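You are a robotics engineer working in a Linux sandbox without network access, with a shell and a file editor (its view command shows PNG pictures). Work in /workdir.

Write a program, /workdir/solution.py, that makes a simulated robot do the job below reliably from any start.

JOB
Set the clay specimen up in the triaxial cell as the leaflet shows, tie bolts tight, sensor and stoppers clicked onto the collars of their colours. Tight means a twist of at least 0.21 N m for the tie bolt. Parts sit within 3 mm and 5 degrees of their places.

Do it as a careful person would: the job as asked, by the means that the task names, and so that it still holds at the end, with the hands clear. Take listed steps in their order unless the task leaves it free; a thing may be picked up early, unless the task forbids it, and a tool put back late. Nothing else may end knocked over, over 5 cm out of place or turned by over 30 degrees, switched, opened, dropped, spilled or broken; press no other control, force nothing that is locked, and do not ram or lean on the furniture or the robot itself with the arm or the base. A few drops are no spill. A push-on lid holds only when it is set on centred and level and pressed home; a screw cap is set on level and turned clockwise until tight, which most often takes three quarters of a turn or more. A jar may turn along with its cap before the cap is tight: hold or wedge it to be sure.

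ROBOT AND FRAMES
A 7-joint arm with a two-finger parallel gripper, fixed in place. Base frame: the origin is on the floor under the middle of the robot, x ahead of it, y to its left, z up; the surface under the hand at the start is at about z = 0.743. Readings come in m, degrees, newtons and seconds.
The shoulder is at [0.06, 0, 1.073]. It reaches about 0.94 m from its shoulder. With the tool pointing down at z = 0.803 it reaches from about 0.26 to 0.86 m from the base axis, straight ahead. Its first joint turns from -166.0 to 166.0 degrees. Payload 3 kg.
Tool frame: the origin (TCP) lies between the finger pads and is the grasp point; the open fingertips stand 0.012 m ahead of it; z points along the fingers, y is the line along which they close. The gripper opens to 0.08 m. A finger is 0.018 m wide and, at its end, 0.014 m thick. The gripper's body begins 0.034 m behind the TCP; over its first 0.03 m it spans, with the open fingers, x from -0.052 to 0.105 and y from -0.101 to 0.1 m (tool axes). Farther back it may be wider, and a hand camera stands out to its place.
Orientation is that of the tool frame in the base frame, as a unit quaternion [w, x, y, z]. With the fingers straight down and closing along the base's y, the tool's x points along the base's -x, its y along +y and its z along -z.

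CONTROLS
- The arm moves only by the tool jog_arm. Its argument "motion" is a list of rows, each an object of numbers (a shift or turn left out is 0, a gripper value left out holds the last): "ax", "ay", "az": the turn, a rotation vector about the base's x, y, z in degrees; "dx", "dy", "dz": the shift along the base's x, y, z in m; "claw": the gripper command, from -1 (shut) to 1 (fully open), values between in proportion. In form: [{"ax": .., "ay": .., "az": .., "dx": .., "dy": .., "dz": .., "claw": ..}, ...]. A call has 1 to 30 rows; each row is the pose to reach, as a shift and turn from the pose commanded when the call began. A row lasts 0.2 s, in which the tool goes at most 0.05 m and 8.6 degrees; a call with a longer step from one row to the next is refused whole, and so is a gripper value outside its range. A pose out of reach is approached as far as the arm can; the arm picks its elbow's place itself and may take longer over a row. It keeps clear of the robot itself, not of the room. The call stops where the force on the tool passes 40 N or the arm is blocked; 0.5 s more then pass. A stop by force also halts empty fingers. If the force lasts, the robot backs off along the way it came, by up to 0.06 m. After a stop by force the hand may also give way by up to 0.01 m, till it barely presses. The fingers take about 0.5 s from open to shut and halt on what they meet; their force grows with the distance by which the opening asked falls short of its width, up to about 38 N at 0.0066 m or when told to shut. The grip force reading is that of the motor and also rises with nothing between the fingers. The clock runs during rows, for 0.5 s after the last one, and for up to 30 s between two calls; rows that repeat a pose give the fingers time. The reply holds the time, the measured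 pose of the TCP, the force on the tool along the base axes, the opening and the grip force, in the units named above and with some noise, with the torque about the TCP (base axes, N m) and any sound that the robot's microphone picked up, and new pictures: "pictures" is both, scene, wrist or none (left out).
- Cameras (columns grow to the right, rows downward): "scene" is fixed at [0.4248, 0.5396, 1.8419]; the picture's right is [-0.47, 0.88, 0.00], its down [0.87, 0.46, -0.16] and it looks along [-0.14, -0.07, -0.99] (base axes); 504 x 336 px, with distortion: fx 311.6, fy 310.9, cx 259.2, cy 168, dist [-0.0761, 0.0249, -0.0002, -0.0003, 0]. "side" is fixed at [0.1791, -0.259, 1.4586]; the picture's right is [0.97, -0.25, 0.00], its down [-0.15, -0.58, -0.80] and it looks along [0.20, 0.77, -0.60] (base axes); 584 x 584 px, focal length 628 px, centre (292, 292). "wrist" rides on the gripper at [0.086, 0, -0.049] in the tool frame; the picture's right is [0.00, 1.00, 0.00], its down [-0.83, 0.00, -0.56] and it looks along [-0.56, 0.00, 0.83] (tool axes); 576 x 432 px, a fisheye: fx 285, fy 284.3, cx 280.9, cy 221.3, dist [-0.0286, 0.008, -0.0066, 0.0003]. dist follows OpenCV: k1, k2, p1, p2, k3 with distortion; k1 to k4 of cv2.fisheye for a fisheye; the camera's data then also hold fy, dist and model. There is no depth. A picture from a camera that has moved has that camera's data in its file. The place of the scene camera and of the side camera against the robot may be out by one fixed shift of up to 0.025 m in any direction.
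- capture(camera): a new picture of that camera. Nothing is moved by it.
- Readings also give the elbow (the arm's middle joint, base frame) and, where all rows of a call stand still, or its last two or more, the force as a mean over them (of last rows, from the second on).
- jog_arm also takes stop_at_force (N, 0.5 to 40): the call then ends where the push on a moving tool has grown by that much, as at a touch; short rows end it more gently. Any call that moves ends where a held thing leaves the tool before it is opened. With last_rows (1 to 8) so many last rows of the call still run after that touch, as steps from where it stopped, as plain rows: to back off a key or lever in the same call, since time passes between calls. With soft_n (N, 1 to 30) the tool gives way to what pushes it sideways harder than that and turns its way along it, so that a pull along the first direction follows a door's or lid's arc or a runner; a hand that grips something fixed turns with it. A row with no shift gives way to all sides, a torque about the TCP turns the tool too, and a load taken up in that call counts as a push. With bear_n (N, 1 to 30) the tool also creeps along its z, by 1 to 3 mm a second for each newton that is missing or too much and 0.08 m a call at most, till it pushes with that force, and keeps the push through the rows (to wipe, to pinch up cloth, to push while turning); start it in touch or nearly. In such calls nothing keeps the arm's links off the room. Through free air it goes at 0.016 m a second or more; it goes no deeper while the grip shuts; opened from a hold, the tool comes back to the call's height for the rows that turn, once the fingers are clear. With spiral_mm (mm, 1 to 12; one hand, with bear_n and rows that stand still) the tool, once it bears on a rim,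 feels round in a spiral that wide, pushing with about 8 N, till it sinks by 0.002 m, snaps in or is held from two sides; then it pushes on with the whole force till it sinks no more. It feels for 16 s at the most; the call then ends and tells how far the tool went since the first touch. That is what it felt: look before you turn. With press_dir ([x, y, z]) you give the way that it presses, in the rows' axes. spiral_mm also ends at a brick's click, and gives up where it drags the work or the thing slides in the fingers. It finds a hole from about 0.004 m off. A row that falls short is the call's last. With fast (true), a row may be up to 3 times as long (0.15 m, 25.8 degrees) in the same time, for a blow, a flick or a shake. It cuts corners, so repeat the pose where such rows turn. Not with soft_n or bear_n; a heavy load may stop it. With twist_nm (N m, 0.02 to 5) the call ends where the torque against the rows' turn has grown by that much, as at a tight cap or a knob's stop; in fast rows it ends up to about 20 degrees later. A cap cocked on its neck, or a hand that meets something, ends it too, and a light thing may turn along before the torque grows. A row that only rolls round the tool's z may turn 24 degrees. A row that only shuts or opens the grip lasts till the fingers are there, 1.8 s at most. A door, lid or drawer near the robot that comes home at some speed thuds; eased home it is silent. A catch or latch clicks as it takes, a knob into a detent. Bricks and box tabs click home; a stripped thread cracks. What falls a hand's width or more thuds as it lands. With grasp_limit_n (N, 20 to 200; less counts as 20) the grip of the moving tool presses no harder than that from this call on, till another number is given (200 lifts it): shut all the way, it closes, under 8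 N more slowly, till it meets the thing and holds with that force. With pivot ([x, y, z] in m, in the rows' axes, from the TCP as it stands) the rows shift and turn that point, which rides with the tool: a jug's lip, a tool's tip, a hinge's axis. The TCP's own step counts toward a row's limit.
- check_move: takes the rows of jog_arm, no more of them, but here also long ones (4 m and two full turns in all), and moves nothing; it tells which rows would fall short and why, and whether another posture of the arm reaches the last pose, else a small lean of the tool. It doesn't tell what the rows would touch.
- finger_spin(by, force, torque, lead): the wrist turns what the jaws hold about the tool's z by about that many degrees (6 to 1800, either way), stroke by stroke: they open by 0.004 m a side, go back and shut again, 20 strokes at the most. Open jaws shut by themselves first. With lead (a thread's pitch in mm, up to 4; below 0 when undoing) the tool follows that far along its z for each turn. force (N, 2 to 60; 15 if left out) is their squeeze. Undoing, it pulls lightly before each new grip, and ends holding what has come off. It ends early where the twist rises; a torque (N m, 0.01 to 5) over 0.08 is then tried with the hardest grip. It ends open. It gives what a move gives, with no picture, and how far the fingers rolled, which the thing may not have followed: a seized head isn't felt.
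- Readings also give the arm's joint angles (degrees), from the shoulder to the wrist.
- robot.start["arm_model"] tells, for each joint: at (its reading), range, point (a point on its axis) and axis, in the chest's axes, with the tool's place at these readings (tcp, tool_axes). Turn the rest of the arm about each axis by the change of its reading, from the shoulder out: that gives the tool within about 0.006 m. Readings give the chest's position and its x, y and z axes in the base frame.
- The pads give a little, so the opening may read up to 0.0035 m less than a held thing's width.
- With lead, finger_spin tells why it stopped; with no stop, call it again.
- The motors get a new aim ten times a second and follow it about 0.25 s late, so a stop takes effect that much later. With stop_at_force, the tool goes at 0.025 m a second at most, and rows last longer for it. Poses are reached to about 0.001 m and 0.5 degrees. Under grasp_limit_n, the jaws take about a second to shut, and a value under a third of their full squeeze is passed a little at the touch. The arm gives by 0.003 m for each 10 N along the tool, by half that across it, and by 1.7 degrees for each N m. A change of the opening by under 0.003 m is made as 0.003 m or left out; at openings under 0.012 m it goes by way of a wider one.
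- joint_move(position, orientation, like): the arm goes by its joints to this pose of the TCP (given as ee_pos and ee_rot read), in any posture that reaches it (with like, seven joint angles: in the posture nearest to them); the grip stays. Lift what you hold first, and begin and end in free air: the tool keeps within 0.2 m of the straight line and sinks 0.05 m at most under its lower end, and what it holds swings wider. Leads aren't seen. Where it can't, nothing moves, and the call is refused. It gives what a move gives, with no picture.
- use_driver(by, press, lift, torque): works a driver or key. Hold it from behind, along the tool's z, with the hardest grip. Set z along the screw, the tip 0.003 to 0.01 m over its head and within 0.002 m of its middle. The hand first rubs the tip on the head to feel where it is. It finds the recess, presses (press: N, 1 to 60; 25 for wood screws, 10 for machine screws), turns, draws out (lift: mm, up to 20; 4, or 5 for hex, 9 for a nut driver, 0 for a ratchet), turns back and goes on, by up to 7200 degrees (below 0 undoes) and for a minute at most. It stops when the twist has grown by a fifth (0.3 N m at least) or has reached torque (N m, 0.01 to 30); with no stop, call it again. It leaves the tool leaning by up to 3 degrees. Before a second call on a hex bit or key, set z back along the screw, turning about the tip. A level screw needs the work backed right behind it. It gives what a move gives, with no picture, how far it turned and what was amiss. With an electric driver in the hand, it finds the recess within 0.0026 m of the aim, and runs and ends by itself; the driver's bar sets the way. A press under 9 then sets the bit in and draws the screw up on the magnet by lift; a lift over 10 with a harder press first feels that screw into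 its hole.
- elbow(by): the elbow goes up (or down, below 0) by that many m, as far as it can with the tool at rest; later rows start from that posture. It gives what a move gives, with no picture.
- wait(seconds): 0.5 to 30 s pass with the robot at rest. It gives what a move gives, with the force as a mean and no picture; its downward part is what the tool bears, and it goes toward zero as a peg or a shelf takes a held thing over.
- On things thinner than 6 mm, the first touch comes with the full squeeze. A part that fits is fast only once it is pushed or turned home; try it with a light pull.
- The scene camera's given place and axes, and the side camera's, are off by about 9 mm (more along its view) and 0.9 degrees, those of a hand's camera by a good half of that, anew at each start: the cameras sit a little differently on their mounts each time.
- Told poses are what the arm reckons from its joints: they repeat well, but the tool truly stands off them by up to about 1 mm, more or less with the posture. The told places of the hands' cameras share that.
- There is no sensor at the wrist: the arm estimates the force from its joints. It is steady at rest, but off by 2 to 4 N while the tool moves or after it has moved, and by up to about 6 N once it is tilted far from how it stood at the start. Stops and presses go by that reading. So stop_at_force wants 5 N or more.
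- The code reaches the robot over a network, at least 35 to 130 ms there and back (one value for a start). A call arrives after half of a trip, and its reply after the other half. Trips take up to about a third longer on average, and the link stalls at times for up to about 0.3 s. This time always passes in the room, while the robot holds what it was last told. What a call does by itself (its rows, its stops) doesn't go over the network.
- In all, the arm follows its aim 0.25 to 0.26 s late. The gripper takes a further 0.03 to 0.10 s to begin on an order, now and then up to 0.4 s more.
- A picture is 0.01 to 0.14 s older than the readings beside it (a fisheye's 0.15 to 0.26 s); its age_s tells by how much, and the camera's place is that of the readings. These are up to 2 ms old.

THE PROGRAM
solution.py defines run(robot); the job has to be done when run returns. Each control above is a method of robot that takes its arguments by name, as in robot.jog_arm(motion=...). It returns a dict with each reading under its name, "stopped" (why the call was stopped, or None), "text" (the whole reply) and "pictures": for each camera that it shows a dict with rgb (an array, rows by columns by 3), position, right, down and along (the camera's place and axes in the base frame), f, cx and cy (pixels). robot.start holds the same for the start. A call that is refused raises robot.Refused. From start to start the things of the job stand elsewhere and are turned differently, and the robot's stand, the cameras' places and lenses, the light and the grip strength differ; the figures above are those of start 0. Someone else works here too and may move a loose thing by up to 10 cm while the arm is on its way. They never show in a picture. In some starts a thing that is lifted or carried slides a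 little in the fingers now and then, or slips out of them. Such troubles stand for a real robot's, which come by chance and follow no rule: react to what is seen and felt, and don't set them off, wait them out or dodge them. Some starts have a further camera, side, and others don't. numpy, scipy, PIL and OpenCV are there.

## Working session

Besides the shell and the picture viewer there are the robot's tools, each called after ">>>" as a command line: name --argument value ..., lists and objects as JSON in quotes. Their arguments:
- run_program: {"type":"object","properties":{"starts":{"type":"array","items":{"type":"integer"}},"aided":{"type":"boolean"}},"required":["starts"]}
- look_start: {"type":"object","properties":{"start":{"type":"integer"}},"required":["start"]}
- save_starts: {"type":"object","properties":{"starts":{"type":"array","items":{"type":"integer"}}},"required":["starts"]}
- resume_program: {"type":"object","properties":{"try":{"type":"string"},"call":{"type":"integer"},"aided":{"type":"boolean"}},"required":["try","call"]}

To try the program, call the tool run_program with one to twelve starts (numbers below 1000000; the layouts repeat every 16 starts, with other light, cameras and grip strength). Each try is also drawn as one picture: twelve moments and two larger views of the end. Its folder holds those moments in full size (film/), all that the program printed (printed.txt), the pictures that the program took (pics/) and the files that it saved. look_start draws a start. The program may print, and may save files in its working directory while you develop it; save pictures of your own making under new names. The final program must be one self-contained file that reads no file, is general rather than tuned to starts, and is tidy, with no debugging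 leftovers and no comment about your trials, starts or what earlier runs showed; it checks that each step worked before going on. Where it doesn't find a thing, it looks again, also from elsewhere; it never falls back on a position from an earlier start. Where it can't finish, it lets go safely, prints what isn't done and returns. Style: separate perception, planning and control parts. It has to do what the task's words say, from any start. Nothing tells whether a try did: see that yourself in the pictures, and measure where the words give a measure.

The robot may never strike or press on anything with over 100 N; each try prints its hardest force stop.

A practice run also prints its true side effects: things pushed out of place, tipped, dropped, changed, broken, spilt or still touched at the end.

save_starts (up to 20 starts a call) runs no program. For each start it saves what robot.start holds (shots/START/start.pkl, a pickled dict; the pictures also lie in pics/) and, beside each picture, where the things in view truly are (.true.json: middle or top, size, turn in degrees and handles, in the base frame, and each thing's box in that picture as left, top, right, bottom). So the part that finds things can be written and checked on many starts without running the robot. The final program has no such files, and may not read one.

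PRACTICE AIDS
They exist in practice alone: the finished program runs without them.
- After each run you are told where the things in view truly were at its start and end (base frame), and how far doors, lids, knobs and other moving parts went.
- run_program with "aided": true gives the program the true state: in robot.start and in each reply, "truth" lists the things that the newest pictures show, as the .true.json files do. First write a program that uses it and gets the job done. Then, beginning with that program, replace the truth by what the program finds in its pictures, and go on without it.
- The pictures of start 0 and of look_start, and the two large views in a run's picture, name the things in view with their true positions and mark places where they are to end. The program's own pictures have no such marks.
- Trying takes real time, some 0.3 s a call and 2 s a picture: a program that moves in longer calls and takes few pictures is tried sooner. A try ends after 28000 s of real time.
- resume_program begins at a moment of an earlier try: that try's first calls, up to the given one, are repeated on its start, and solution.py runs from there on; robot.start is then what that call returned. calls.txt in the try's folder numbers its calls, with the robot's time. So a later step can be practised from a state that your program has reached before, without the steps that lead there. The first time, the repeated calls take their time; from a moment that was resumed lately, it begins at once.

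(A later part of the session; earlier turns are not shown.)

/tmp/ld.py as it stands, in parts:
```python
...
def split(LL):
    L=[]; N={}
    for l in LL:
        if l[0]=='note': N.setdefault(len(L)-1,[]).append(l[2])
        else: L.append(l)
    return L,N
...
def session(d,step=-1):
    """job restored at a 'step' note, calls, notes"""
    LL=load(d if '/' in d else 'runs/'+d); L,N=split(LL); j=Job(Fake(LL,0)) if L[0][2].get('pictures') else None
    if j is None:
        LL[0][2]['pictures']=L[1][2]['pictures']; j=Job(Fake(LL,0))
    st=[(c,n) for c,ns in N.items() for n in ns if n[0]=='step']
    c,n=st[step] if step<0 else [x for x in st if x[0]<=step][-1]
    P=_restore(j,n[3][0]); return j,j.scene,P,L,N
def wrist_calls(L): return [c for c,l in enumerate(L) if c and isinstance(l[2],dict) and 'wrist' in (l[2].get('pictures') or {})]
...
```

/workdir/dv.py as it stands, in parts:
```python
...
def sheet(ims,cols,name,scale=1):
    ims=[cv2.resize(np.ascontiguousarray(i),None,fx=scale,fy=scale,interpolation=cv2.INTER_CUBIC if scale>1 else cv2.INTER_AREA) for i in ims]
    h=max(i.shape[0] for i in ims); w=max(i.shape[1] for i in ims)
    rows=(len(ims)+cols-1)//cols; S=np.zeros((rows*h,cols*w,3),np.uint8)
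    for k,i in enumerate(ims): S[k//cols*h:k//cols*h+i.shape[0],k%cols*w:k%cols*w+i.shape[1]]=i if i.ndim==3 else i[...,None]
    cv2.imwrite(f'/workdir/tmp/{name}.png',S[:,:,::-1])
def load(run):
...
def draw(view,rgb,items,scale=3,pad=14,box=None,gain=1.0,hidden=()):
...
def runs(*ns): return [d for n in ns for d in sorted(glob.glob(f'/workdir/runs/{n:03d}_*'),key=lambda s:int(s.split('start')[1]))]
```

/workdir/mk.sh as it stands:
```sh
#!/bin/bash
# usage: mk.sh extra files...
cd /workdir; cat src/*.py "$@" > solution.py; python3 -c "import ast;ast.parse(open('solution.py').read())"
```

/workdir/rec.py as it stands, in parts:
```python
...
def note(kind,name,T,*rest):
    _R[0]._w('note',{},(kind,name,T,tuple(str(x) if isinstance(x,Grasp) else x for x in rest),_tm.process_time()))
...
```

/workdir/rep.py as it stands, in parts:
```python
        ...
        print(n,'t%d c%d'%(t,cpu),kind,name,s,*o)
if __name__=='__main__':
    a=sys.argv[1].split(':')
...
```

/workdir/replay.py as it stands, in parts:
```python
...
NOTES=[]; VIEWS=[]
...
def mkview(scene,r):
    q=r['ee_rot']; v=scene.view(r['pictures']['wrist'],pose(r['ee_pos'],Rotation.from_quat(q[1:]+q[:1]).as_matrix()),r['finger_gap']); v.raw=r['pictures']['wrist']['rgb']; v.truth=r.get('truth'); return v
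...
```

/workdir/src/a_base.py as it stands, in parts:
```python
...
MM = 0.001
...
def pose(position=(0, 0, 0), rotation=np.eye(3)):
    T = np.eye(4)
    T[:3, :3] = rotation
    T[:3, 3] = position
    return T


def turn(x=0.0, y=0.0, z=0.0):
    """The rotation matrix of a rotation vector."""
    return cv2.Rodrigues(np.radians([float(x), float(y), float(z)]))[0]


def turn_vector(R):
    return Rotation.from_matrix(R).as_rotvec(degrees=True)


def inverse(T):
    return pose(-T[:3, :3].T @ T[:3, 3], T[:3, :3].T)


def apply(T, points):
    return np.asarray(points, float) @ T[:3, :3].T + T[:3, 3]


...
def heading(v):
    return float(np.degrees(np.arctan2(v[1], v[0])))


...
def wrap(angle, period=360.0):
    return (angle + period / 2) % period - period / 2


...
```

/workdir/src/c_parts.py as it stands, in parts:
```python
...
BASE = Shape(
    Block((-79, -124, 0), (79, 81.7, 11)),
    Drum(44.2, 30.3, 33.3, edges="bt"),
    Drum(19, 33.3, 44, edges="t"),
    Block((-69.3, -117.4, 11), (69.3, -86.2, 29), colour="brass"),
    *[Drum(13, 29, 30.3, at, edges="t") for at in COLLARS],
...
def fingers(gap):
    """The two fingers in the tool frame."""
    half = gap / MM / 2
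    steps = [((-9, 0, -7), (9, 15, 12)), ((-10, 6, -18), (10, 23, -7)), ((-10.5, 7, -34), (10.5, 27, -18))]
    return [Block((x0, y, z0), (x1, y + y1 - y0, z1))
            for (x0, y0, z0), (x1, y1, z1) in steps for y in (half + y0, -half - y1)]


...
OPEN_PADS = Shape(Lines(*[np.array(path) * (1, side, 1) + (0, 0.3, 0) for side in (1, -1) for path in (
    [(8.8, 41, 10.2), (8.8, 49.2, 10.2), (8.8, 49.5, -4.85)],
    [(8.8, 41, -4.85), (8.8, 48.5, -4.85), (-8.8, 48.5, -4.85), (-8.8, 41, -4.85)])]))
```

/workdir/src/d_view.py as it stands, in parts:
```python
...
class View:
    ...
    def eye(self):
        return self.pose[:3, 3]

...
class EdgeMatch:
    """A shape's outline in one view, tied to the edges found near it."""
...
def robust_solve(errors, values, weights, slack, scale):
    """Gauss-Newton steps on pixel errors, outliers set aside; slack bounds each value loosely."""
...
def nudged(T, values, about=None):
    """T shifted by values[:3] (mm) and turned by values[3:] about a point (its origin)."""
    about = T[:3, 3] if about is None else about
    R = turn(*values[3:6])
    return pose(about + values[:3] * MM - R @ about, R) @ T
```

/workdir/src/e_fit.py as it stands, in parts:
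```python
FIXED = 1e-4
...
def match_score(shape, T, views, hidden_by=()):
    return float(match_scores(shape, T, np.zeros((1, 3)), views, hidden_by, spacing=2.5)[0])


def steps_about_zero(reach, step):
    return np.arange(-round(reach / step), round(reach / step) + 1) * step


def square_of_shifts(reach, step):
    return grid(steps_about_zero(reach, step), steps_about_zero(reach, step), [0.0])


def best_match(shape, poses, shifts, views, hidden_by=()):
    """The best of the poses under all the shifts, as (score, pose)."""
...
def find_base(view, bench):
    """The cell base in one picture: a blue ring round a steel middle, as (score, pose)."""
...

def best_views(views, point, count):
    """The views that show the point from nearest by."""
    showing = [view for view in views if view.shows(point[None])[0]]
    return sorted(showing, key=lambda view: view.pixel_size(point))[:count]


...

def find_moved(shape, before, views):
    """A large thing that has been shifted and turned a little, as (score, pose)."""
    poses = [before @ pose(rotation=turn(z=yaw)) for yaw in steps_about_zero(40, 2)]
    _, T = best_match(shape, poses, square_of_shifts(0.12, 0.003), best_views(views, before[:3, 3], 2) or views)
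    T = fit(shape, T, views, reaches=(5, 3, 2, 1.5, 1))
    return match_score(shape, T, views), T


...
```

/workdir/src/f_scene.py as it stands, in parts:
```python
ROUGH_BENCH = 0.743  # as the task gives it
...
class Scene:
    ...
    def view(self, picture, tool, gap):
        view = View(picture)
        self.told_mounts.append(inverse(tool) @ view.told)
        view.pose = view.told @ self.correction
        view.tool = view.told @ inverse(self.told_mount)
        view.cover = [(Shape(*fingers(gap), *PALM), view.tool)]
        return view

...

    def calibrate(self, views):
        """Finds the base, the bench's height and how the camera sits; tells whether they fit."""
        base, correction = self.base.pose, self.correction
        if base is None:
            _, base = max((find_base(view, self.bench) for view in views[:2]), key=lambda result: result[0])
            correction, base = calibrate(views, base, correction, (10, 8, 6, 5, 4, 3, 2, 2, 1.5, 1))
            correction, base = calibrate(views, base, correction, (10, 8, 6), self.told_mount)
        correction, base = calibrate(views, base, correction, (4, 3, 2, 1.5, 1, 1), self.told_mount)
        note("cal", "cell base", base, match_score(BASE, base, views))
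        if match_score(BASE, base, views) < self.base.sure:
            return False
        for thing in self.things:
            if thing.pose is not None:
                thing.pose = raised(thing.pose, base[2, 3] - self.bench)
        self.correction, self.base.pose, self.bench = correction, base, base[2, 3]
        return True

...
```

```bash
cd /workdir && cat /tmp/ld.py; cat dv.py; python3 rep.py 17 cal | grep -v == | cut -c1-100; ls runs | tail -30 | tr '\n' ' '
```

```text
exec(open('/workdir/replay.py').read())
src=open('/workdir/rec.py').read(); exec(src[src.index('def _dump'):])
def split(LL):
    L=[]; N={}
    for l in LL:
        if l[0]=='note': N.setdefault(len(L)-1,[]).append(l[2])
        else: L.append(l)
    return L,N
MID={'porous disc':3.15,'clay specimen':38,'top platen':8,'cell wall':65,'cell head':21,'tie bolt':88,'loading piston':44.5,'steel ball':8,'blue stopper':19,'red stopper':19,'pressure sensor':26}
def terr(name,T,truth):
    tn=next(k for k in MID if k in name); c=apply(T,[0,0,MID[tn]*MM]); xs=[x for x in truth if x['name']==tn]
    if not xs: return np.full(3,np.nan)
    x=min(xs,key=lambda x:np.linalg.norm(c-x['centre'])); tc=np.array(x['centre'])
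    if tn=='cell head': tc=tc-0.0095*direction(x['yaw']+90)
    return (c-tc)/MM
def session(d,step=-1):
    """job restored at a 'step' note, calls, notes"""
    LL=load(d if '/' in d else 'runs/'+d); L,N=split(LL); j=Job(Fake(LL,0)) if L[0][2].get('pictures') else None
    if j is None:
        LL[0][2]['pictures']=L[1][2]['pictures']; j=Job(Fake(LL,0))
    st=[(c,n) for c,ns in N.items() for n in ns if n[0]=='step']
    c,n=st[step] if step<0 else [x for x in st if x[0]<=step][-1]
    P=_restore(j,n[3][0]); return j,j.scene,P,L,N
def wrist_calls(L): return [c for c,l in enumerate(L) if c and isinstance(l[2],dict) and 'wrist' in (l[2].get('pictures') or {})]
def truepose(x):
    tn=x['name']; R=turn(z=x['yaw'])
    if 45<x['tilt']<135: R=turn(z=x['yaw']+180)@turn(y=90)
    c=np.array(x['centre'])
    if tn=='cell head': c=c-0.0095*direction(x['yaw']+90)
    return pose(c,R)@pose([0,0,-MID[tn]*MM])
import pickle,cv2,numpy as np,glob,json
from geo import *
def sheet(ims,cols,name,scale=1):
    ims=[cv2.resize(np.ascontiguousarray(i),None,fx=scale,fy=scale,interpolation=cv2.INTER_CUBIC if scale>1 else cv2.INTER_AREA) for i in ims]
    h=max(i.shape[0] for i in ims); w=max(i.shape[1] for i in ims)
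    rows=(len(ims)+cols-1)//cols; S=np.zeros((rows*h,cols*w,3),np.uint8)
    for k,i in enumerate(ims): S[k//cols*h:k//cols*h+i.shape[0],k%cols*w:k%cols*w+i.shape[1]]=i if i.ndim==3 else i[...,None]
    cv2.imwrite(f'/workdir/tmp/{name}.png',S[:,:,::-1])
def load(run):
    if isinstance(run,int): run=glob.glob(f'/workdir/runs/{run:03d}_*')[0]
    L=[]
    with open(run+'/log.pkl','rb') as f:
        while True:
            try: n,kw,r=pickle.load(f)
            except EOFError: break
            if isinstance(r,dict) and r.get('pictures'):
                for p in r['pictures'].values(): p['rgb']=cv2.imdecode(p['rgb'],1)
            L.append((n,kw,r))
    return L
def draw(view,rgb,items,scale=3,pad=14,box=None,gain=1.0,hidden=()):
    im=cv2.resize(np.clip(rgb*gain,0,255).astype(np.uint8),None,fx=scale,fy=scale,interpolation=cv2.INTER_CUBIC); allp=[]
    for k,(shape,T) in enumerate(items):
        Ti=np.linalg.inv(T); P,_=shape.outline(Ti[:3,:3]@view.eye+Ti[:3,3],2.5*view.pixel_size(T[:3,3])); P=P@T[:3,:3].T+T[:3,3]
        allp.append(view.project(P)); uv=view.project(P[view.shows(P,hidden)])
        for u in (uv+0.5)*scale-0.5: cv2.circle(im,(int(round(u[0])),int(round(u[1]))),0 if scale<3 else 1,[(0,255,0),(255,0,255),(255,255,0),(0,255,255)][k%4],-1)
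    if box=='all': return im[::-1,::-1]
    a=np.vstack(allp); lo=np.maximum(a.min(0)-pad,0)*scale; hi=np.maximum((a.max(0)+pad)*scale,lo+5)
    im=im[int(lo[1]):int(hi[1]),int(lo[0]):int(hi[0])][::-1,::-1]
    return im if im.size else np.zeros((5,5,3),np.uint8)
def truths(L):
    d={}
    for n,k,r in L:
        if isinstance(r,dict):
            t=r.get('truth') or []
            for x in (t['things'] if isinstance(t,dict) else t):
                if not any(np.linalg.norm(np.array(y['centre'])-x['centre'])<0.01 for y in d.setdefault(x['name'],[])): d[x['name']].append(x)
    return d
def runs(*ns): return [d for n in ns for d in sorted(glob.glob(f'/workdir/runs/{n:03d}_*'),key=lambda s:int(s.split('start')[1]))]
19 t33 c7 cal cell base err [-0.1 -0.4 -0.8] tilt 0.0/0 yaw -0.3 0.781
50 t127 c64 cal cell base err [-0.1 -0.4 -0.6] tilt 0.0/0 yaw -0.3 0.816
18 t30 c7 cal cell base err [ 0.6  0.4 -0.4] tilt 0.0/0 yaw -0.4 0.788
55 t131 c63 cal cell base err [ 0.8  0.2 -0. ] tilt 0.0/0 yaw -0.3 0.843
19 t31 c7 cal cell base err [ 9.   0.5 44.6] tilt 0.0/0 yaw 1.4 0.553
19 t32 c7 cal cell base err [-0.8  0.   0.2] tilt 0.0/0 yaw 0.5 0.783
64 t150 c61 cal cell base err [-0.4 -0.   0.3] tilt 0.0/0 yaw 0.4 0.824
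18 t33 c7 cal cell base err [-0.1  0.1  0.6] tilt 0.0/0 yaw 0.3 0.8
55 t140 c61 cal cell base err [0.1 0.2 1.4] tilt 0.0/0 yaw 0.3 0.847
18 t30 c6 cal cell base err [0.2 1.6 0.4] tilt 0.0/0 yaw -0.1 0.783
54 t134 c59 cal cell base err [0.4 1.7 1.1] tilt 0.0/0 yaw -0.0 0.826
18 t31 c6 cal cell base err [ 2.6 -0.3  0.3] tilt 0.0/0 yaw -0.5 0.781
62 t148 c64 cal cell base err [ 2.4 -0.3  1. ] tilt 0.0/0 yaw -0.5 0.84
19 t33 c7 cal cell base err [ 0.8  0.7 -0.1] tilt 0.0/0 yaw -0.3 0.794
72 t163 c68 cal cell base err [1.3 0.4 0.4] tilt 0.0/0 yaw -0.5 0.84
19 t36 c7 cal cell base err [-0.3  1.3 -0.7] tilt 0.0/0 yaw -0.4 0.808
56 t141 c60 cal cell base err [0.1 1.  0.3] tilt 0.0/0 yaw -0.5 0.838
19 t32 c6 cal cell base err [ 1.4  0.2 -0.1] tilt 0.0/0 yaw -0.5 0.789
68 t164 c60 cal cell base err [1.6 0.3 0.2] tilt 0.0/0 yaw -0.4 0.834
20 t35 c7 cal cell base err [-0.1 -0.6 -0.6] tilt 0.0/0 yaw -0.5 0.792
60 t142 c64 cal cell base err [ 0.  -0.7 -0.2] tilt 0.0/0 yaw -0.3 0.847
20 t34 c7 cal cell base err [-0.2  1.8 -1.1] tilt 0.0/0 yaw 0.6 0.799
65 t153 c60 cal cell base err [0.8 0.6 0. ] tilt 0.0/0 yaw 0.3 0.835
007_start6 007_start9 008_start0 009_start0 010_start0 011_start0 012_start0 013_start0 014_start0 015_start0 016_start11 016_start13 016_start23 016_start3 016_start6 016_start7 016_start8 016_start9 017_start0 017_start1 017_start10 017_start11 017_start2 017_start3 017_start4 017_start5 017_start6 017_start7 017_start8 017_start9 
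```

```bash
cd /workdir && cat replay.py; cat > /tmp/c2.py <<'E'
exec(open('/tmp/ld.py').read())
j,S,P,L,N=session('017_start2',0)
wc=wrist_calls(L)[:8]
views=[mkview(j,L[c][2]) if 0 else None for c in wc]
def mk(c):
    j.arm.reply=L[c][2]; return S.view(L[c][2]['pictures']['wrist'],j.arm.tool,j.arm.gap)
views=[mk(c) for c in wc]
tr=[x for c in wc for x in L[c][2]['truth'] if x['name']=='cell base'][0]
print(tr)
def e(T): return ((apply(T,[0,-.021,.023])-tr['centre'])/MM).round(1), round(wrap(heading(T[:3,0])-tr['yaw']),1)
for v in views[:3]:
    s,T=find_base(v,S.bench); print(s,e(T))
_, base = max((find_base(view, S.bench) for view in views[:2]), key=lambda result: result[0])
C=np.eye(4)
for r in (10, 8, 6, 5, 4, 3, 2, 2, 1.5, 1):
    C,base=calibrate(views,base,C,(r,)); print(r,e(base),(C[:3,3]/MM).round(1),turn_vector(C[:3,:3]).round(1),match_score(BASE,base,views))
sheet([draw(v,v.rgb,[(BASE,base)],scale=1,box='all') for v in views],4,'a',0.7)
E
python3 /tmp/c2.py
```

```text
# exec this; replay(dir, upto) -> job ; VIEWS = [(call, view)], NOTES
import sys; sys.path.insert(0,'/workdir')
from dv import *
import time,traceback
exec(compile(''.join(open(f).read() for f in sorted(glob.glob('/workdir/src/*.py'))),'/workdir/solution.py','exec'))
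np.set_printoptions(suppress=True,linewidth=200,precision=3)
class End(BaseException): pass
class Fake:
    class Refused(Exception): pass
    def __init__(s,L,upto): s.L=[l for l in L if l[0]!='note']; s.start=s.L[0][2]; s.n=0; s.upto=upto
    def __getattr__(s,name):
        def call(**kw):
            if s.n+1>=len(s.L) or s.n>=s.upto: raise End
            if s.L[s.n+1][0]!=name or ('pictures' in kw)!=('pictures' in s.L[s.n+1][1]): print('diverged at',s.n+1); raise End
            s.n+=1; r=s.L[s.n][2]
            if isinstance(r,str): raise s.Refused(r)
            return r
        return call
NOTES=[]; VIEWS=[]
def note(*a): NOTES.append(a)
def mkview(scene,r):
    q=r['ee_rot']; v=scene.view(r['pictures']['wrist'],pose(r['ee_pos'],Rotation.from_quat(q[1:]+q[:1]).as_matrix()),r['finger_gap']); v.raw=r['pictures']['wrist']['rgb']; v.truth=r.get('truth'); return v
def replay(d,upto=10**9):
    f=Fake(load(d),upto); job=Job(f); look=job.look; VIEWS.clear(); NOTES.clear()
    def l():
        v=look(); v.raw=job.arm.reply['pictures']['wrist']['rgb']; v.call=f.n; VIEWS.append(v); return v
    job.look=l
    try: job.do()
    except End: pass
    except Exception: traceback.print_exc()
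    return job
def crop(v,P,items,scale=4,half=(35,30),hidden=()):
    u=v.project(np.asarray(P)).astype(int); u=np.clip(u,0,[575,431])
    im=draw(v,v.raw,items,scale=scale,box='all',hidden=hidden)[::-1,::-1]; w,h=half[0]*scale,half[1]*scale
    return np.pad(im,((h,h),(w,w),(0,0)))[u[1]*scale:u[1]*scale+2*h,u[0]*scale:u[0]*scale+2*w][::-1,::-1]
{'name': 'cell base', 'centre': [0.56, 0.49, 0.754], 'size': [0.16, 0.207, 0.046], 'yaw': -57.0, 'tilt': 0, 'foot_top_z': [0.731, 0.777]}
0.7779899200289957 (array([  1.6, -12.9,   5.5]), 0.2)
0.7820384877290858 (array([14.4,  3.2,  3.1]), 0.1)
0.7901009886457384 (array([13.9, -3.8,  5.8]), 0.1)
10 (array([15.3,  2.6, -2.9]), 0.0) [-5.4 -2.4  5.8] [-0.2  0.8 -0.2] 0.2726180587899386
8 (array([14.7,  2.6, -0.1]), 0.6) [-7.5 -5.6  4.7] [-0.9  1.2 -0.8] 0.29508804532341487
6 (array([13.8,  2.3,  5.8]), 1.2) [-7.6 -7.3  0.3] [-1.5  1.4 -1.3] 0.3247771555528816
5 (array([13.2,  1.8, 16.1]), 1.6) [-6.4 -4.6 -8.5] [-1.7  1.3 -1.7] 0.3547853988337849
4 (array([12.9,  1. , 29.9]), 1.8) [ -4.3   2.  -20.6] [-1.5  1.2 -2. ] 0.40041880594561313
3 (array([12.7,  0.5, 40.2]), 2.0) [ -2.7   8.2 -29.5] [-1.2  1.  -2.2] 0.4072707728318288
2 (array([12.9,  0.6, 44.7]), 2.1) [ -2.   12.4 -33.5] [-0.9  1.  -2.2] 0.4096786098883217
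2 (array([13.2,  0.9, 47.3]), 2.3) [ -2.   15.9 -35.9] [-0.7  1.  -2.2] 0.40871572615952284
1.5 (array([13.5,  1.1, 49.2]), 2.4) [ -2.3  18.1 -37.7] [-0.5  1.  -2.2] 0.40542032531308136
1 (array([13.7,  1.3, 49.9]), 2.5) [ -2.4  19.2 -38.3] [-0.5  1.1 -2.1] 0.40386876846884406
```

View /workdir/tmp/a.png

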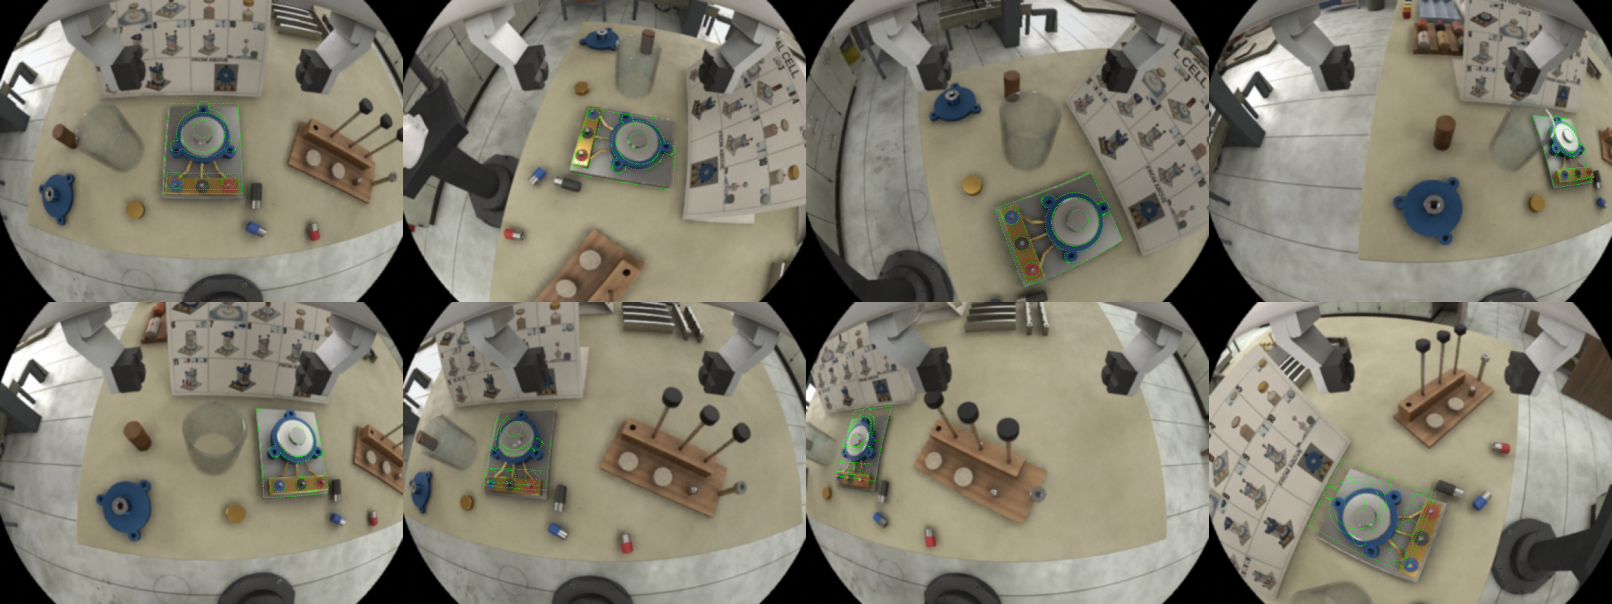

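```bash
cd /workdir && python3 - <<'E'
s=open('src/e_fit.py').read()
a=s.index('def calibrate('); b=s.index('def best_views')
s=s[:a]+'''def calibrate(views, base, correction, mount, reaches):
    """How the hand's camera truly sits, and the base's pose, from views of the base and the open fingers."""
    values = np.r_[np.zeros(6), correction[:3, 3] / MM, turn_vector(correction[:3, :3])]
    slack = (30, 30, 30, FIXED, FIXED, 10, 8, 8, 15, 1, 1, 1)

    def adopt(trial):
        change = pose(trial[6:9] * MM, turn(*trial[9:]))
        for view in views:
            view.pose = view.told @ change
        return change, nudged(base, trial)

    def solve(on_base, on_pads, scale):
        def errors(trial):
            moved = adopt(trial)[1]
            return np.concatenate([match.errors(moved) for match in on_base]
                                  + [match.errors(match.view.told @ inverse(mount)) for match in on_pads])

        weights = np.concatenate([match.weights for match in on_base] + [0.3 * match.weights for match in on_pads])
        return robust_solve(errors, values, weights, slack, scale)

    # Each view is first matched by itself, as the camera may be too far out for them to agree.
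    alone = sorted(((*find_moved(BASE, base, [view], 0.03, 4), view) for view in views), key=lambda result: -result[0])
    ties = [EdgeMatch(view, BASE, T, 2) for score, T, view in alone if score >= 0.7 * max(alone[0][0], 0)]
    for scale in (30, 10, 3)[:3 * len(ties)]:
        values = solve(ties, [], scale)
    for reach in reaches:
        T = adopt(values)[1]
        values = solve([EdgeMatch(view, BASE, T, min(reach, 3)) for view in views],
                       [EdgeMatch(view, OPEN_PADS, view.told @ inverse(mount), reach) for view in views], reach)
    return adopt(values)


'''+s[b:]
s=s.replace('''def find_moved(shape, before, views):
    """A large thing that has been shifted and turned a little, as (score, pose)."""
    poses = [before @ pose(rotation=turn(z=yaw)) for yaw in steps_about_zero(40, 2)]
    _, T = best_match(shape, poses, square_of_shifts(0.12, 0.003),''','''def find_moved(shape, before, views, reach=0.12, angle=40):
    """A large thing that has been shifted and turned by up to so much, as (score, pose)."""
    poses = [before @ pose(rotation=turn(z=yaw)) for yaw in steps_about_zero(angle, 2)]
    _, T = best_match(shape, poses, square_of_shifts(reach, 0.003),''')
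open('src/e_fit.py','w').write(s)
s=open('src/f_scene.py').read()
a=s.index('        base, correction = self.base.pose, self.correction'); b=s.index('        note("cal"')
s=s[:a]+'''        base, reaches = self.base.pose, (4, 3, 2, 1.5, 1, 1)
        if base is None:
            _, base = max((find_base(view, self.bench) for view in views[:2]), key=lambda result: result[0])
            reaches = (10, 8, 6) + reaches
        correction, base = calibrate(views, base, self.correction, self.told_mount, reaches)
'''+s[b:]
open('src/f_scene.py','w').write(s)
E
cat > /tmp/c2.py <<'E'
exec(open('/tmp/ld.py').read())
for d in runs(16,17):
    j,S,P,L,N=session(d,0)
    c0=[c for c,ns in N.items() for n in ns if n[0]=='cal']
    if not c0: continue
    wc=[c for c in wrist_calls(L) if c<=c0[0]]
    views=[mkview(S,L[c][2]) for c in wc]
    tr=[x for c in wc for x in L[c][2]['truth'] if x['name']=='cell base'][0]
    def e(T): return ((apply(T,[0,-.021,.023])-tr['centre'])/MM).round(1), round(wrap(heading(T[:3,0])-tr['yaw']),1)
    t=time.time(); S.calibrate(views); C=S.correction
    print(d[-11:],e(S.base.pose),e(N[c0[0]][0][2]),(C[:3,3]/MM).round(1),turn_vector(C[:3,:3]).round(1),'%.2f'%NOTES[-1][3],'%.1f'%(time.time()-t))
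E
python3 /tmp/c2.py
```

```text
/016_start3 (array([-0.8, -0.1,  0.3]), 0.5) (array([-0.8, -0.1,  0.2]), 0.5) [ -7.3   0.8 -11.1] [ 0.1  0.1 -0.2] 0.78 4.2
/016_start7 (array([ 0.7,  0.6, -0.3]), -0.4) (array([ 0.7,  0.6, -0.2]), -0.4) [0.2 0.6 0.4] [ 0.2  0.4 -0.3] 0.79 4.1
/016_start8 (array([-0.5,  1.3, -0.4]), -0.4) (array([-0.5,  1.3, -0.5]), -0.4) [1.7 0.9 2.7] [-0.   0.5 -0.3] 0.81 4.4
/016_start9 (array([ 1.4,  0.3, -0. ]), -0.5) (array([ 1.4,  0.3, -0.3]), -0.5) [-0.9 -4.2  8. ] [-0.4  0.4  0.1] 0.79 4.4
016_start11 (array([-0.1,  1.8, -1.1]), 0.6) (array([-0.1,  1.8, -1.1]), 0.6) [-5.3 -5.7  1. ] [-0.1 -0.1 -0.5] 0.80 4.3
016_start13 (array([-0.1, -0. ,  0.2]), -0.3) (array([-0.1, -0. ,  0.1]), -0.3) [ 2.8 -6.  -2.6] [-0.3  0.3 -0.4] 0.82 4.5
016_start23 (array([ 1.6, -0. , -0.7]), -0.4) (array([ 1.6, -0. , -0.6]), -0.4) [-0.6 -2.1 -8.4] [-0.7 -1.   0.2] 0.80 4.1
/017_start0 (array([-0.1, -0.4, -0.6]), -0.3) (array([-0.1, -0.4, -0.8]), -0.3) [-3.5 -0.4  0.7] [-0.6 -0.1 -0.2] 0.78 4.4
/017_start1 (array([ 0.6,  0.4, -0.6]), -0.4) (array([ 0.6,  0.4, -0.4]), -0.4) [ 1.5 -4.3  3.4] [-0.5  0.4  0.4] 0.79 4.2
/017_start2 (array([ 1.6,  0.4, -0.4]), -0.0) (array([ 9. ,  0.5, 44.6]), 1.4) [9.1 2.6 6.6] [-0.3  0.3  0.2] 0.77 4.1
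/017_start3 (array([-0.9,  0. ,  0.3]), 0.5) (array([-0.8,  0. ,  0.2]), 0.5) [ -7.3   0.7 -11. ] [ 0.   0.1 -0.2] 0.78 4.0
/017_start4 (array([-0.1,  0.1,  0.4]), 0.3) (array([-0.1,  0.1,  0.6]), 0.3) [ 4.8  0.2 -1. ] [-0.5  0.4  0.1] 0.80 4.0
/017_start5 (array([0.2, 1.6, 0.8]), -0.1) (array([0.2, 1.6, 0.4]), -0.1) [ 1.9  2.  -2.4] [0.1 0.4 0.2] 0.78 4.0
/017_start6 (array([ 2.6, -0.3,  0.3]), -0.5) (array([ 2.6, -0.3,  0.3]), -0.5) [-0.1  0.5 -6.2] [-0.1  0.5 -0.4] 0.78 4.2
/017_start7 (array([ 0.8,  0.7, -0.2]), -0.3) (array([ 0.8,  0.7, -0.1]), -0.3) [0.2 0.6 0.4] [ 0.2  0.4 -0.3] 0.79 3.9
/017_start8 (array([-0.3,  1.3, -0.6]), -0.4) (array([-0.3,  1.3, -0.7]), -0.4) [1.7 0.9 2.7] [-0.   0.5 -0.3] 0.81 4.1
/017_start9 (array([1.3, 0.2, 0.1]), -0.5) (array([ 1.4,  0.2, -0.1]), -0.5) [-0.9 -4.2  7.9] [-0.4  0.4  0.1] 0.79 4.3
017_start10 (array([-0.1, -0.6, -0.7]), -0.5) (array([-0.1, -0.6, -0.6]), -0.5) [  1.9   2.4 -23.2] [-0.3  0.1 -0.6] 0.79 4.4
017_start11 (array([-0.2,  1.8, -1.1]), 0.6) (array([-0.2,  1.8, -1.1]), 0.6) [-5.3 -5.6  1.1] [-0.1 -0.1 -0.5] 0.80 4.3
```

```bash
cd /workdir && python3 - <<'E'
s=open('src/e_fit.py').read()
s=s.replace('''    alone = sorted(((*find_moved(BASE, base, [view], 0.03, 4), view) for view in views), key=lambda result: -result[0])
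    ties = [EdgeMatch(view, BASE, T, 2) for score, T, view in alone if score >= 0.7 * max(alone[0][0], 0)]
    for scale in (30, 10, 3)[:3 * len(ties)]:
''','''    scores, poses = zip(*(find_moved(BASE, base, [view], 0.03, 4) for view in views))
    ties = [EdgeMatch(view, BASE, T, 2) for view, score, T in zip(views, scores, poses) if score > max(scores) - 0.25]
    for scale in (30, 10, 3):
''')
open('src/e_fit.py','w').write(s)
s=open('src/f_scene.py').read()
s=s.replace("if match_score(BASE, base, views) < self.base.sure:","if match_score(BASE, base, views) < self.base.sure or abs(base[2, 3] - ROUGH_BENCH) > 0.03:")
open('src/f_scene.py','w').write(s)
E
cat > stats.py <<'E'
import sys,collections
from dv import *
D=collections.defaultdict(list)
def notes(d):
    n=-1
    with open(d+'/log.pkl','rb') as f:
        while True:
            try: k,kw,r=pickle.load(f)
            except EOFError: return
            if k=='note': yield n,r
            else: n+=1
if __name__=='__main__':
  kinds=sys.argv[2:]
  for d in runs(*map(int,sys.argv[1].split(','))):
    if d.endswith('017_start2'): continue
    for n,(kind,name,T,rest,cpu) in notes(d):
        if kind in kinds: D[kind,name.rstrip('123 ')].append((round(float(rest[0]),2),d.split('/')[-1][1:].replace('_start',':'),n))
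  for k in sorted(D):
    v=sorted(D[k]); print(*k,len(v),'med',v[len(v)//2][0],'low',*['%.2f(%s #%d)'%x for x in v[:3]])
E
python3 stats.py 17 watch search confirm
```

```text
confirm lower porous disc 11 med 0.94 low 0.91(17:9 #19) 0.93(17:1 #18) 0.93(17:8 #19)
confirm tie bolt 33 med 0.82 low 0.80(17:3 #19) 0.80(17:9 #19) 0.81(17:0 #19)
confirm upper porous disc 11 med 0.93 low 0.91(17:0 #19) 0.91(17:1 #18) 0.91(17:8 #19)
search blue stopper 11 med 0.64 low 0.59(17:10 #42) 0.59(17:7 #43) 0.60(17:3 #40)
search cell head 11 med 0.87 low 0.85(17:3 #26) 0.86(17:10 #27) 0.86(17:9 #26)
search cell wall 11 med 0.4 low 0.33(17:0 #40) 0.35(17:11 #54) 0.35(17:4 #45)
search clay specimen 11 med 0.89 low 0.85(17:3 #34) 0.86(17:0 #26) 0.87(17:8 #33)
search loading piston 11 med 0.72 low 0.61(17:11 #41) 0.65(17:8 #33) 0.67(17:4 #38)
search pressure sensor 11 med 0.7 low 0.62(17:11 #41) 0.65(17:4 #45) 0.66(17:5 #44)
search red stopper 11 med 0.64 low 0.58(17:5 #44) 0.61(17:0 #40) 0.63(17:6 #44)
search top platen 11 med 0.89 low 0.80(17:8 #33) 0.86(17:11 #35) 0.86(17:3 #34)
watch blue stopper 44 med 0.62 low 0.41(17:11 #65) 0.52(17:11 #65) 0.52(17:6 #62)
watch cell base 65 med 0.82 low 0.61(17:8 #58) 0.65(17:1 #57) 0.74(17:5 #56)
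watch cell head 5 med 0.81 low 0.76(17:6 #62) 0.79(17:5 #54) 0.81(17:6 #62)
watch cell wall 18 med 0.43 low 0.31(17:0 #50) 0.36(17:11 #65) 0.36(17:5 #54)
watch clay specimen 27 med 0.88 low 0.75(17:3 #64) 0.82(17:0 #50) 0.83(17:8 #56)
watch loading piston 36 med 0.68 low 0.51(17:0 #50) 0.51(17:5 #54) 0.52(17:8 #56)
watch lower porous disc 53 med 0.91 low 0.84(17:1 #55) 0.84(17:7 #72) 0.84(17:8 #56)
watch parts holder 19 med 0.85 low 0.68(17:11 #65) 0.74(17:11 #65) 0.75(17:8 #56)
watch pressure sensor 31 med 0.67 low 0.47(17:0 #50) 0.47(17:4 #55) 0.58(17:0 #50)
watch red stopper 38 med 0.64 low 0.53(17:10 #60) 0.53(17:6 #64) 0.54(17:10 #60)
watch top platen 22 med 0.87 low 0.22(17:1 #55) 0.72(17:9 #68) 0.78(17:5 #54)
watch upper porous disc 30 med 0.85 low 0.72(17:1 #55) 0.74(17:0 #50) 0.76(17:8 #56)
```

```bash
cd /workdir && ./mk.sh rec.py
```

```text
(no output)
```

>>> run_program --starts '[2,1,6]' --aided true

```text
start 2: the program ran to its end; ended at 679 s after 334 calls; force stops 0; side effects: none; picture: runs/018_start2/film.png
truly, at the start (base frame, m): porous disc middle [0.672, 0.273, 0.756], turned 8.0 degrees; clay specimen middle [0.393, 0.783, 0.769], turned -135.0 degrees; porous disc middle [0.682, 0.199, 0.756], turned 8.0 degrees; top platen middle [0.375, 0.533, 0.739], turned -112.0 degrees; cell wall middle [0.46, 0.64, 0.796], turned -129.0 degrees; cell head middle [0.254, 0.734, 0.752], turned 23.0 degrees; loading piston middle [0.723, 0.062, 0.786], turned 116.0 degrees; steel ball middle [0.691, 0.129, 0.764], turned 8.0 degrees; tie bolt middle [0.74, 0.257, 0.829], turned 8.0 degrees; tie bolt middle [0.748, 0.197, 0.829], turned 8.0 degrees; tie bolt middle [0.756, 0.138, 0.829], turned 8.0 degrees; blue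 stopper middle [0.477, 0.31, 0.742], turned -85.0 degrees; pressure sensor middle [0.536, 0.346, 0.742], turned -151.0 degrees; red stopper middle [0.534, 0.188, 0.742], turned 43.0 degrees
truly, at the end (base frame, m): porous disc middle [0.579, 0.495, 0.779], turned 115.0 degrees; clay specimen middle [0.393, 0.783, 0.769], turned -135.0 degrees; porous disc middle [0.682, 0.199, 0.756], turned 8.0 degrees; top platen middle [0.375, 0.533, 0.739], turned -112.0 degrees; cell wall middle [0.46, 0.64, 0.796], turned -129.0 degrees; cell head middle [0.254, 0.734, 0.752], turned 23.0 degrees; loading piston middle [0.723, 0.062, 0.786], turned 116.0 degrees; steel ball middle [0.691, 0.129, 0.764], turned 8.0 degrees; tie bolt middle [0.74, 0.257, 0.829], turned 8.0 degrees; tie bolt middle [0.748, 0.197, 0.829], turned 8.0 degrees; tie bolt middle [0.756, 0.138, 0.829], turned 8.0 degrees; blue stopper middle [0.477, 0.31, 0.742], turned -85.0 degrees; pressure sensor middle [0.536, 0.346, 0.742], turned -151.0 degrees; red stopper middle [0.534, 0.188, 0.742], turned 43.0 degrees; cell base middle [0.56, 0.49, 0.754], turned -57.0 degrees
Setback while trying to find the parts: the cell base could not be measured.
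Setback while trying to find the parts: the cell base could not be measured.
Setback while trying to set the lower porous disc in: the lower porous disc had left its place.
Setback while trying to set the lower porous disc in: the lower porous disc was not found.
Setback while trying to set the lower porous disc in: the lower porous disc was not found.
Setback while trying to set the lower porous disc in: the lower porous disc does not sit right.
Setback while trying to set the lower porous disc in: the lower porous disc had left its place.
Setback while trying to set the lower porous disc in: the lower porous disc had left its place.
Setback while trying to set the lower porous disc in: the lower porous disc was not found.
Setback while trying to set the lower porous disc in: the lower porous disc was not found.
Gave up: 8 tries to set the lower porous disc in failed.
Not done: set the lower porous disc in; set the clay specimen in; set the upper porous disc in; set the top platen in; set the cell wall in; set the cell head in; set the tie bolt 1 in; set the tie bolt 2 in; set the tie bolt 3 in; tighten tie bolt 1 to 0.25 N m; tighten tie bolt 2 to 0.25 N m; tighten tie bolt 3 to 0.25 N m; tighten tie bolt 1 to 0.38 N m; tighten tie bolt 2 to 0.38 N m; tighten tie bolt 3 to 0.38 N m; set the loading piston in; set the steel ball in; set the blue stopper in; set the pressure sensor in; set the red stopper in.
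real 448 cpu 124

start 1: the program ran to its end; ended at 354 s after 165 calls; force stops 0; side effects: tx disc0 is still touched; picture: runs/018_start1/film.png
truly, at the start (base frame, m): porous disc middle [0.746, -0.217, 0.757], turned -11.0 degrees; clay specimen middle [0.599, 0.224, 0.77], turned 172.0 degrees; porous disc middle [0.732, -0.29, 0.757], turned -11.0 degrees; top platen middle [0.844, 0.339, 0.74], turned -160.0 degrees; cell wall middle [0.784, 0.209, 0.797], turned 156.0 degrees; cell head middle [0.64, 0.355, 0.753], turned 91.0 degrees; loading piston middle [0.513, -0.183, 0.777], turned 55.0 degrees; steel ball middle [0.718, -0.359, 0.764], turned -11.0 degrees; tie bolt middle [0.805, -0.254, 0.83], turned -11.0 degrees; tie bolt middle [0.794, -0.313, 0.83], turned -11.0 degrees; tie bolt middle [0.782, -0.372, 0.83], turned -11.0 degrees; blue stopper middle [0.54, -0.006, 0.743], turned 63.0 degrees; pressure sensor middle [0.496, -0.266, 0.743], turned 0.0 degrees; red stopper middle [0.661, -0.172, 0.743], turned 151.0 degrees
truly, at the end (base frame, m): porous disc middle [0.743, -0.219, 0.772], turned -8.0 degrees; clay specimen middle [0.599, 0.224, 0.77], turned 172.0 degrees; porous disc middle [0.732, -0.29, 0.757], turned -11.0 degrees; top platen middle [0.844, 0.339, 0.74], turned -160.0 degrees; cell wall middle [0.784, 0.209, 0.797], turned 156.0 degrees; cell head middle [0.64, 0.355, 0.753], turned 91.0 degrees; loading piston middle [0.513, -0.183, 0.777], turned 55.0 degrees; steel ball middle [0.718, -0.359, 0.764], turned -11.0 degrees; tie bolt middle [0.805, -0.254, 0.83], turned -11.0 degrees; tie bolt middle [0.794, -0.313, 0.83], turned -11.0 degrees; tie bolt middle [0.782, -0.372, 0.83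], turned -11.0 degrees; blue stopper middle [0.54, -0.006, 0.743], turned 63.0 degrees; pressure sensor middle [0.496, -0.266, 0.743], turned 0.0 degrees; red stopper middle [0.661, -0.172, 0.743], turned 151.0 degrees; parts holder middle [0.758, -0.306, 0.755], turned -101.0 degrees; cell base middle [0.713, 0.025, 0.755], turned -97.0 degrees
Setback while trying to set the lower porous disc in: the lower porous disc had left its place.
Setback while trying to set the lower porous disc in: the lower porous disc was not found.
Setback while trying to set the lower porous disc in: the lower porous disc was not found.
Setback while trying to set the lower porous disc in: there is no place to put the lower porous disc down.
Setback while trying to set the lower porous disc in: there is no place to put the lower porous disc down.
Setback while trying to set the lower porous disc in: there is no place to put the lower porous disc down.
Setback while trying to set the lower porous disc in: there is no place to put the lower porous disc down.
Setback while trying to set the lower porous disc in: there is no place to put the lower porous disc down.
Gave up: 8 tries to set the lower porous disc in failed.
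Gave up: there is no place to put the lower porous disc down.
Not done: set the lower porous disc in; set the clay specimen in; set the upper porous disc in; set the top platen in; set the cell wall in; set the cell head in; set the tie bolt 1 in; set the tie bolt 2 in; set the tie bolt 3 in; tighten tie bolt 1 to 0.25 N m; tighten tie bolt 2 to 0.25 N m; tighten tie bolt 3 to 0.25 N m; tighten tie bolt 1 to 0.38 N m; tighten tie bolt 2 to 0.38 N m; tighten tie bolt 3 to 0.38 N m; set the loading piston in; set the steel ball in; set the blue stopper in; set the pressure sensor in; set the red stopper in.
real 268 cpu 90

start 6: the program ran to its end; ended at 427 s after 225 calls; force stops 0; side effects: none; picture: runs/018_start6/film.png
truly, at the start (base frame, m): porous disc middle [0.506, -0.443, 0.774], turned -33.0 degrees; clay specimen middle [0.412, -0.317, 0.787], turned 30.0 degrees; porous disc middle [0.465, -0.506, 0.774], turned -33.0 degrees; top platen middle [0.743, 0.106, 0.757], turned -164.0 degrees; cell wall middle [0.925, 0.02, 0.814], turned 49.0 degrees; cell head middle [0.72, -0.064, 0.77], turned -92.0 degrees; loading piston middle [0.38, -0.382, 0.793], turned -47.0 degrees; steel ball middle [0.426, -0.565, 0.781], turned -33.0 degrees; tie bolt middle [0.546, -0.5, 0.847], turned -33.0 degrees; tie bolt middle [0.513, -0.55, 0.847], turned -33.0 degrees; tie bolt middle [0.481, -0.6, 0.847], turned -33.0 degrees; blue stopper middle [0.576, -0.351, 0.76], turned -49.0 degrees; pressure sensor middle [0.438, -0.196, 0.76], turned 24.0 degrees; red stopper middle [0.49, -0.132, 0.76], turned 19.0 degrees
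truly, at the end (base frame, m): porous disc middle [0.506, -0.443, 0.774], turned -33.0 degrees; clay specimen middle [0.412, -0.317, 0.787], turned 30.0 degrees; porous disc middle [0.465, -0.506, 0.774], turned -33.0 degrees; top platen middle [0.743, 0.106, 0.757], turned -164.0 degrees; cell wall middle [0.925, 0.02, 0.814], turned 49.0 degrees; cell head middle [0.72, -0.064, 0.77], turned -92.0 degrees; loading piston middle [0.38, -0.382, 0.793], turned -47.0 degrees; steel ball middle [0.426, -0.565, 0.781], turned -33.0 degrees; tie bolt middle [0.546, -0.5, 0.847], turned -33.0 degrees; tie bolt middle [0.513, -0.55, 0.847], turned -33.0 degrees; tie bolt middle [0.481, -0.6, 0.847], turned -33.0 degrees; blue stopper middle [0.576, -0.351, 0.76], turned -49.0 degrees; pressure sensor middle [0.438, -0.196, 0.76], turned 24.0 degrees; red stopper middle [0.49, -0.132, 0.76], turned 19.0 degrees; cell base middle [0.621, -0.238, 0.772], turned -122.0 degrees
Setback while trying to set the lower porous disc in: the blue stopper had left its place.
Setback while trying to set the lower porous disc in: the blue stopper had left its place.
Setback while trying to set the lower porous disc in: the blue stopper had left its place.
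Setback while trying to set the lower porous disc in: the blue stopper had left its place.
Setback while trying to set the lower porous disc in: the blue stopper had left its place.
Setback while trying to set the lower porous disc in: the blue stopper had left its place.
Setback while trying to set the lower porous disc in: the blue stopper had left its place.
Setback while trying to set the lower porous disc in: the blue stopper had left its place.
Gave up: 8 tries to set the lower porous disc in failed.
Not done: set the lower porous disc in; set the clay specimen in; set the upper porous disc in; set the top platen in; set the cell wall in; set the cell head in; set the tie bolt 1 in; set the tie bolt 2 in; set the tie bolt 3 in; tighten tie bolt 1 to 0.25 N m; tighten tie bolt 2 to 0.25 N m; tighten tie bolt 3 to 0.25 N m; tighten tie bolt 1 to 0.38 N m; tighten tie bolt 2 to 0.38 N m; tighten tie bolt 3 to 0.38 N m; set the loading piston in; set the steel ball in; set the blue stopper in; set the pressure sensor in; set the red stopper in.
real 298 cpu 95
```

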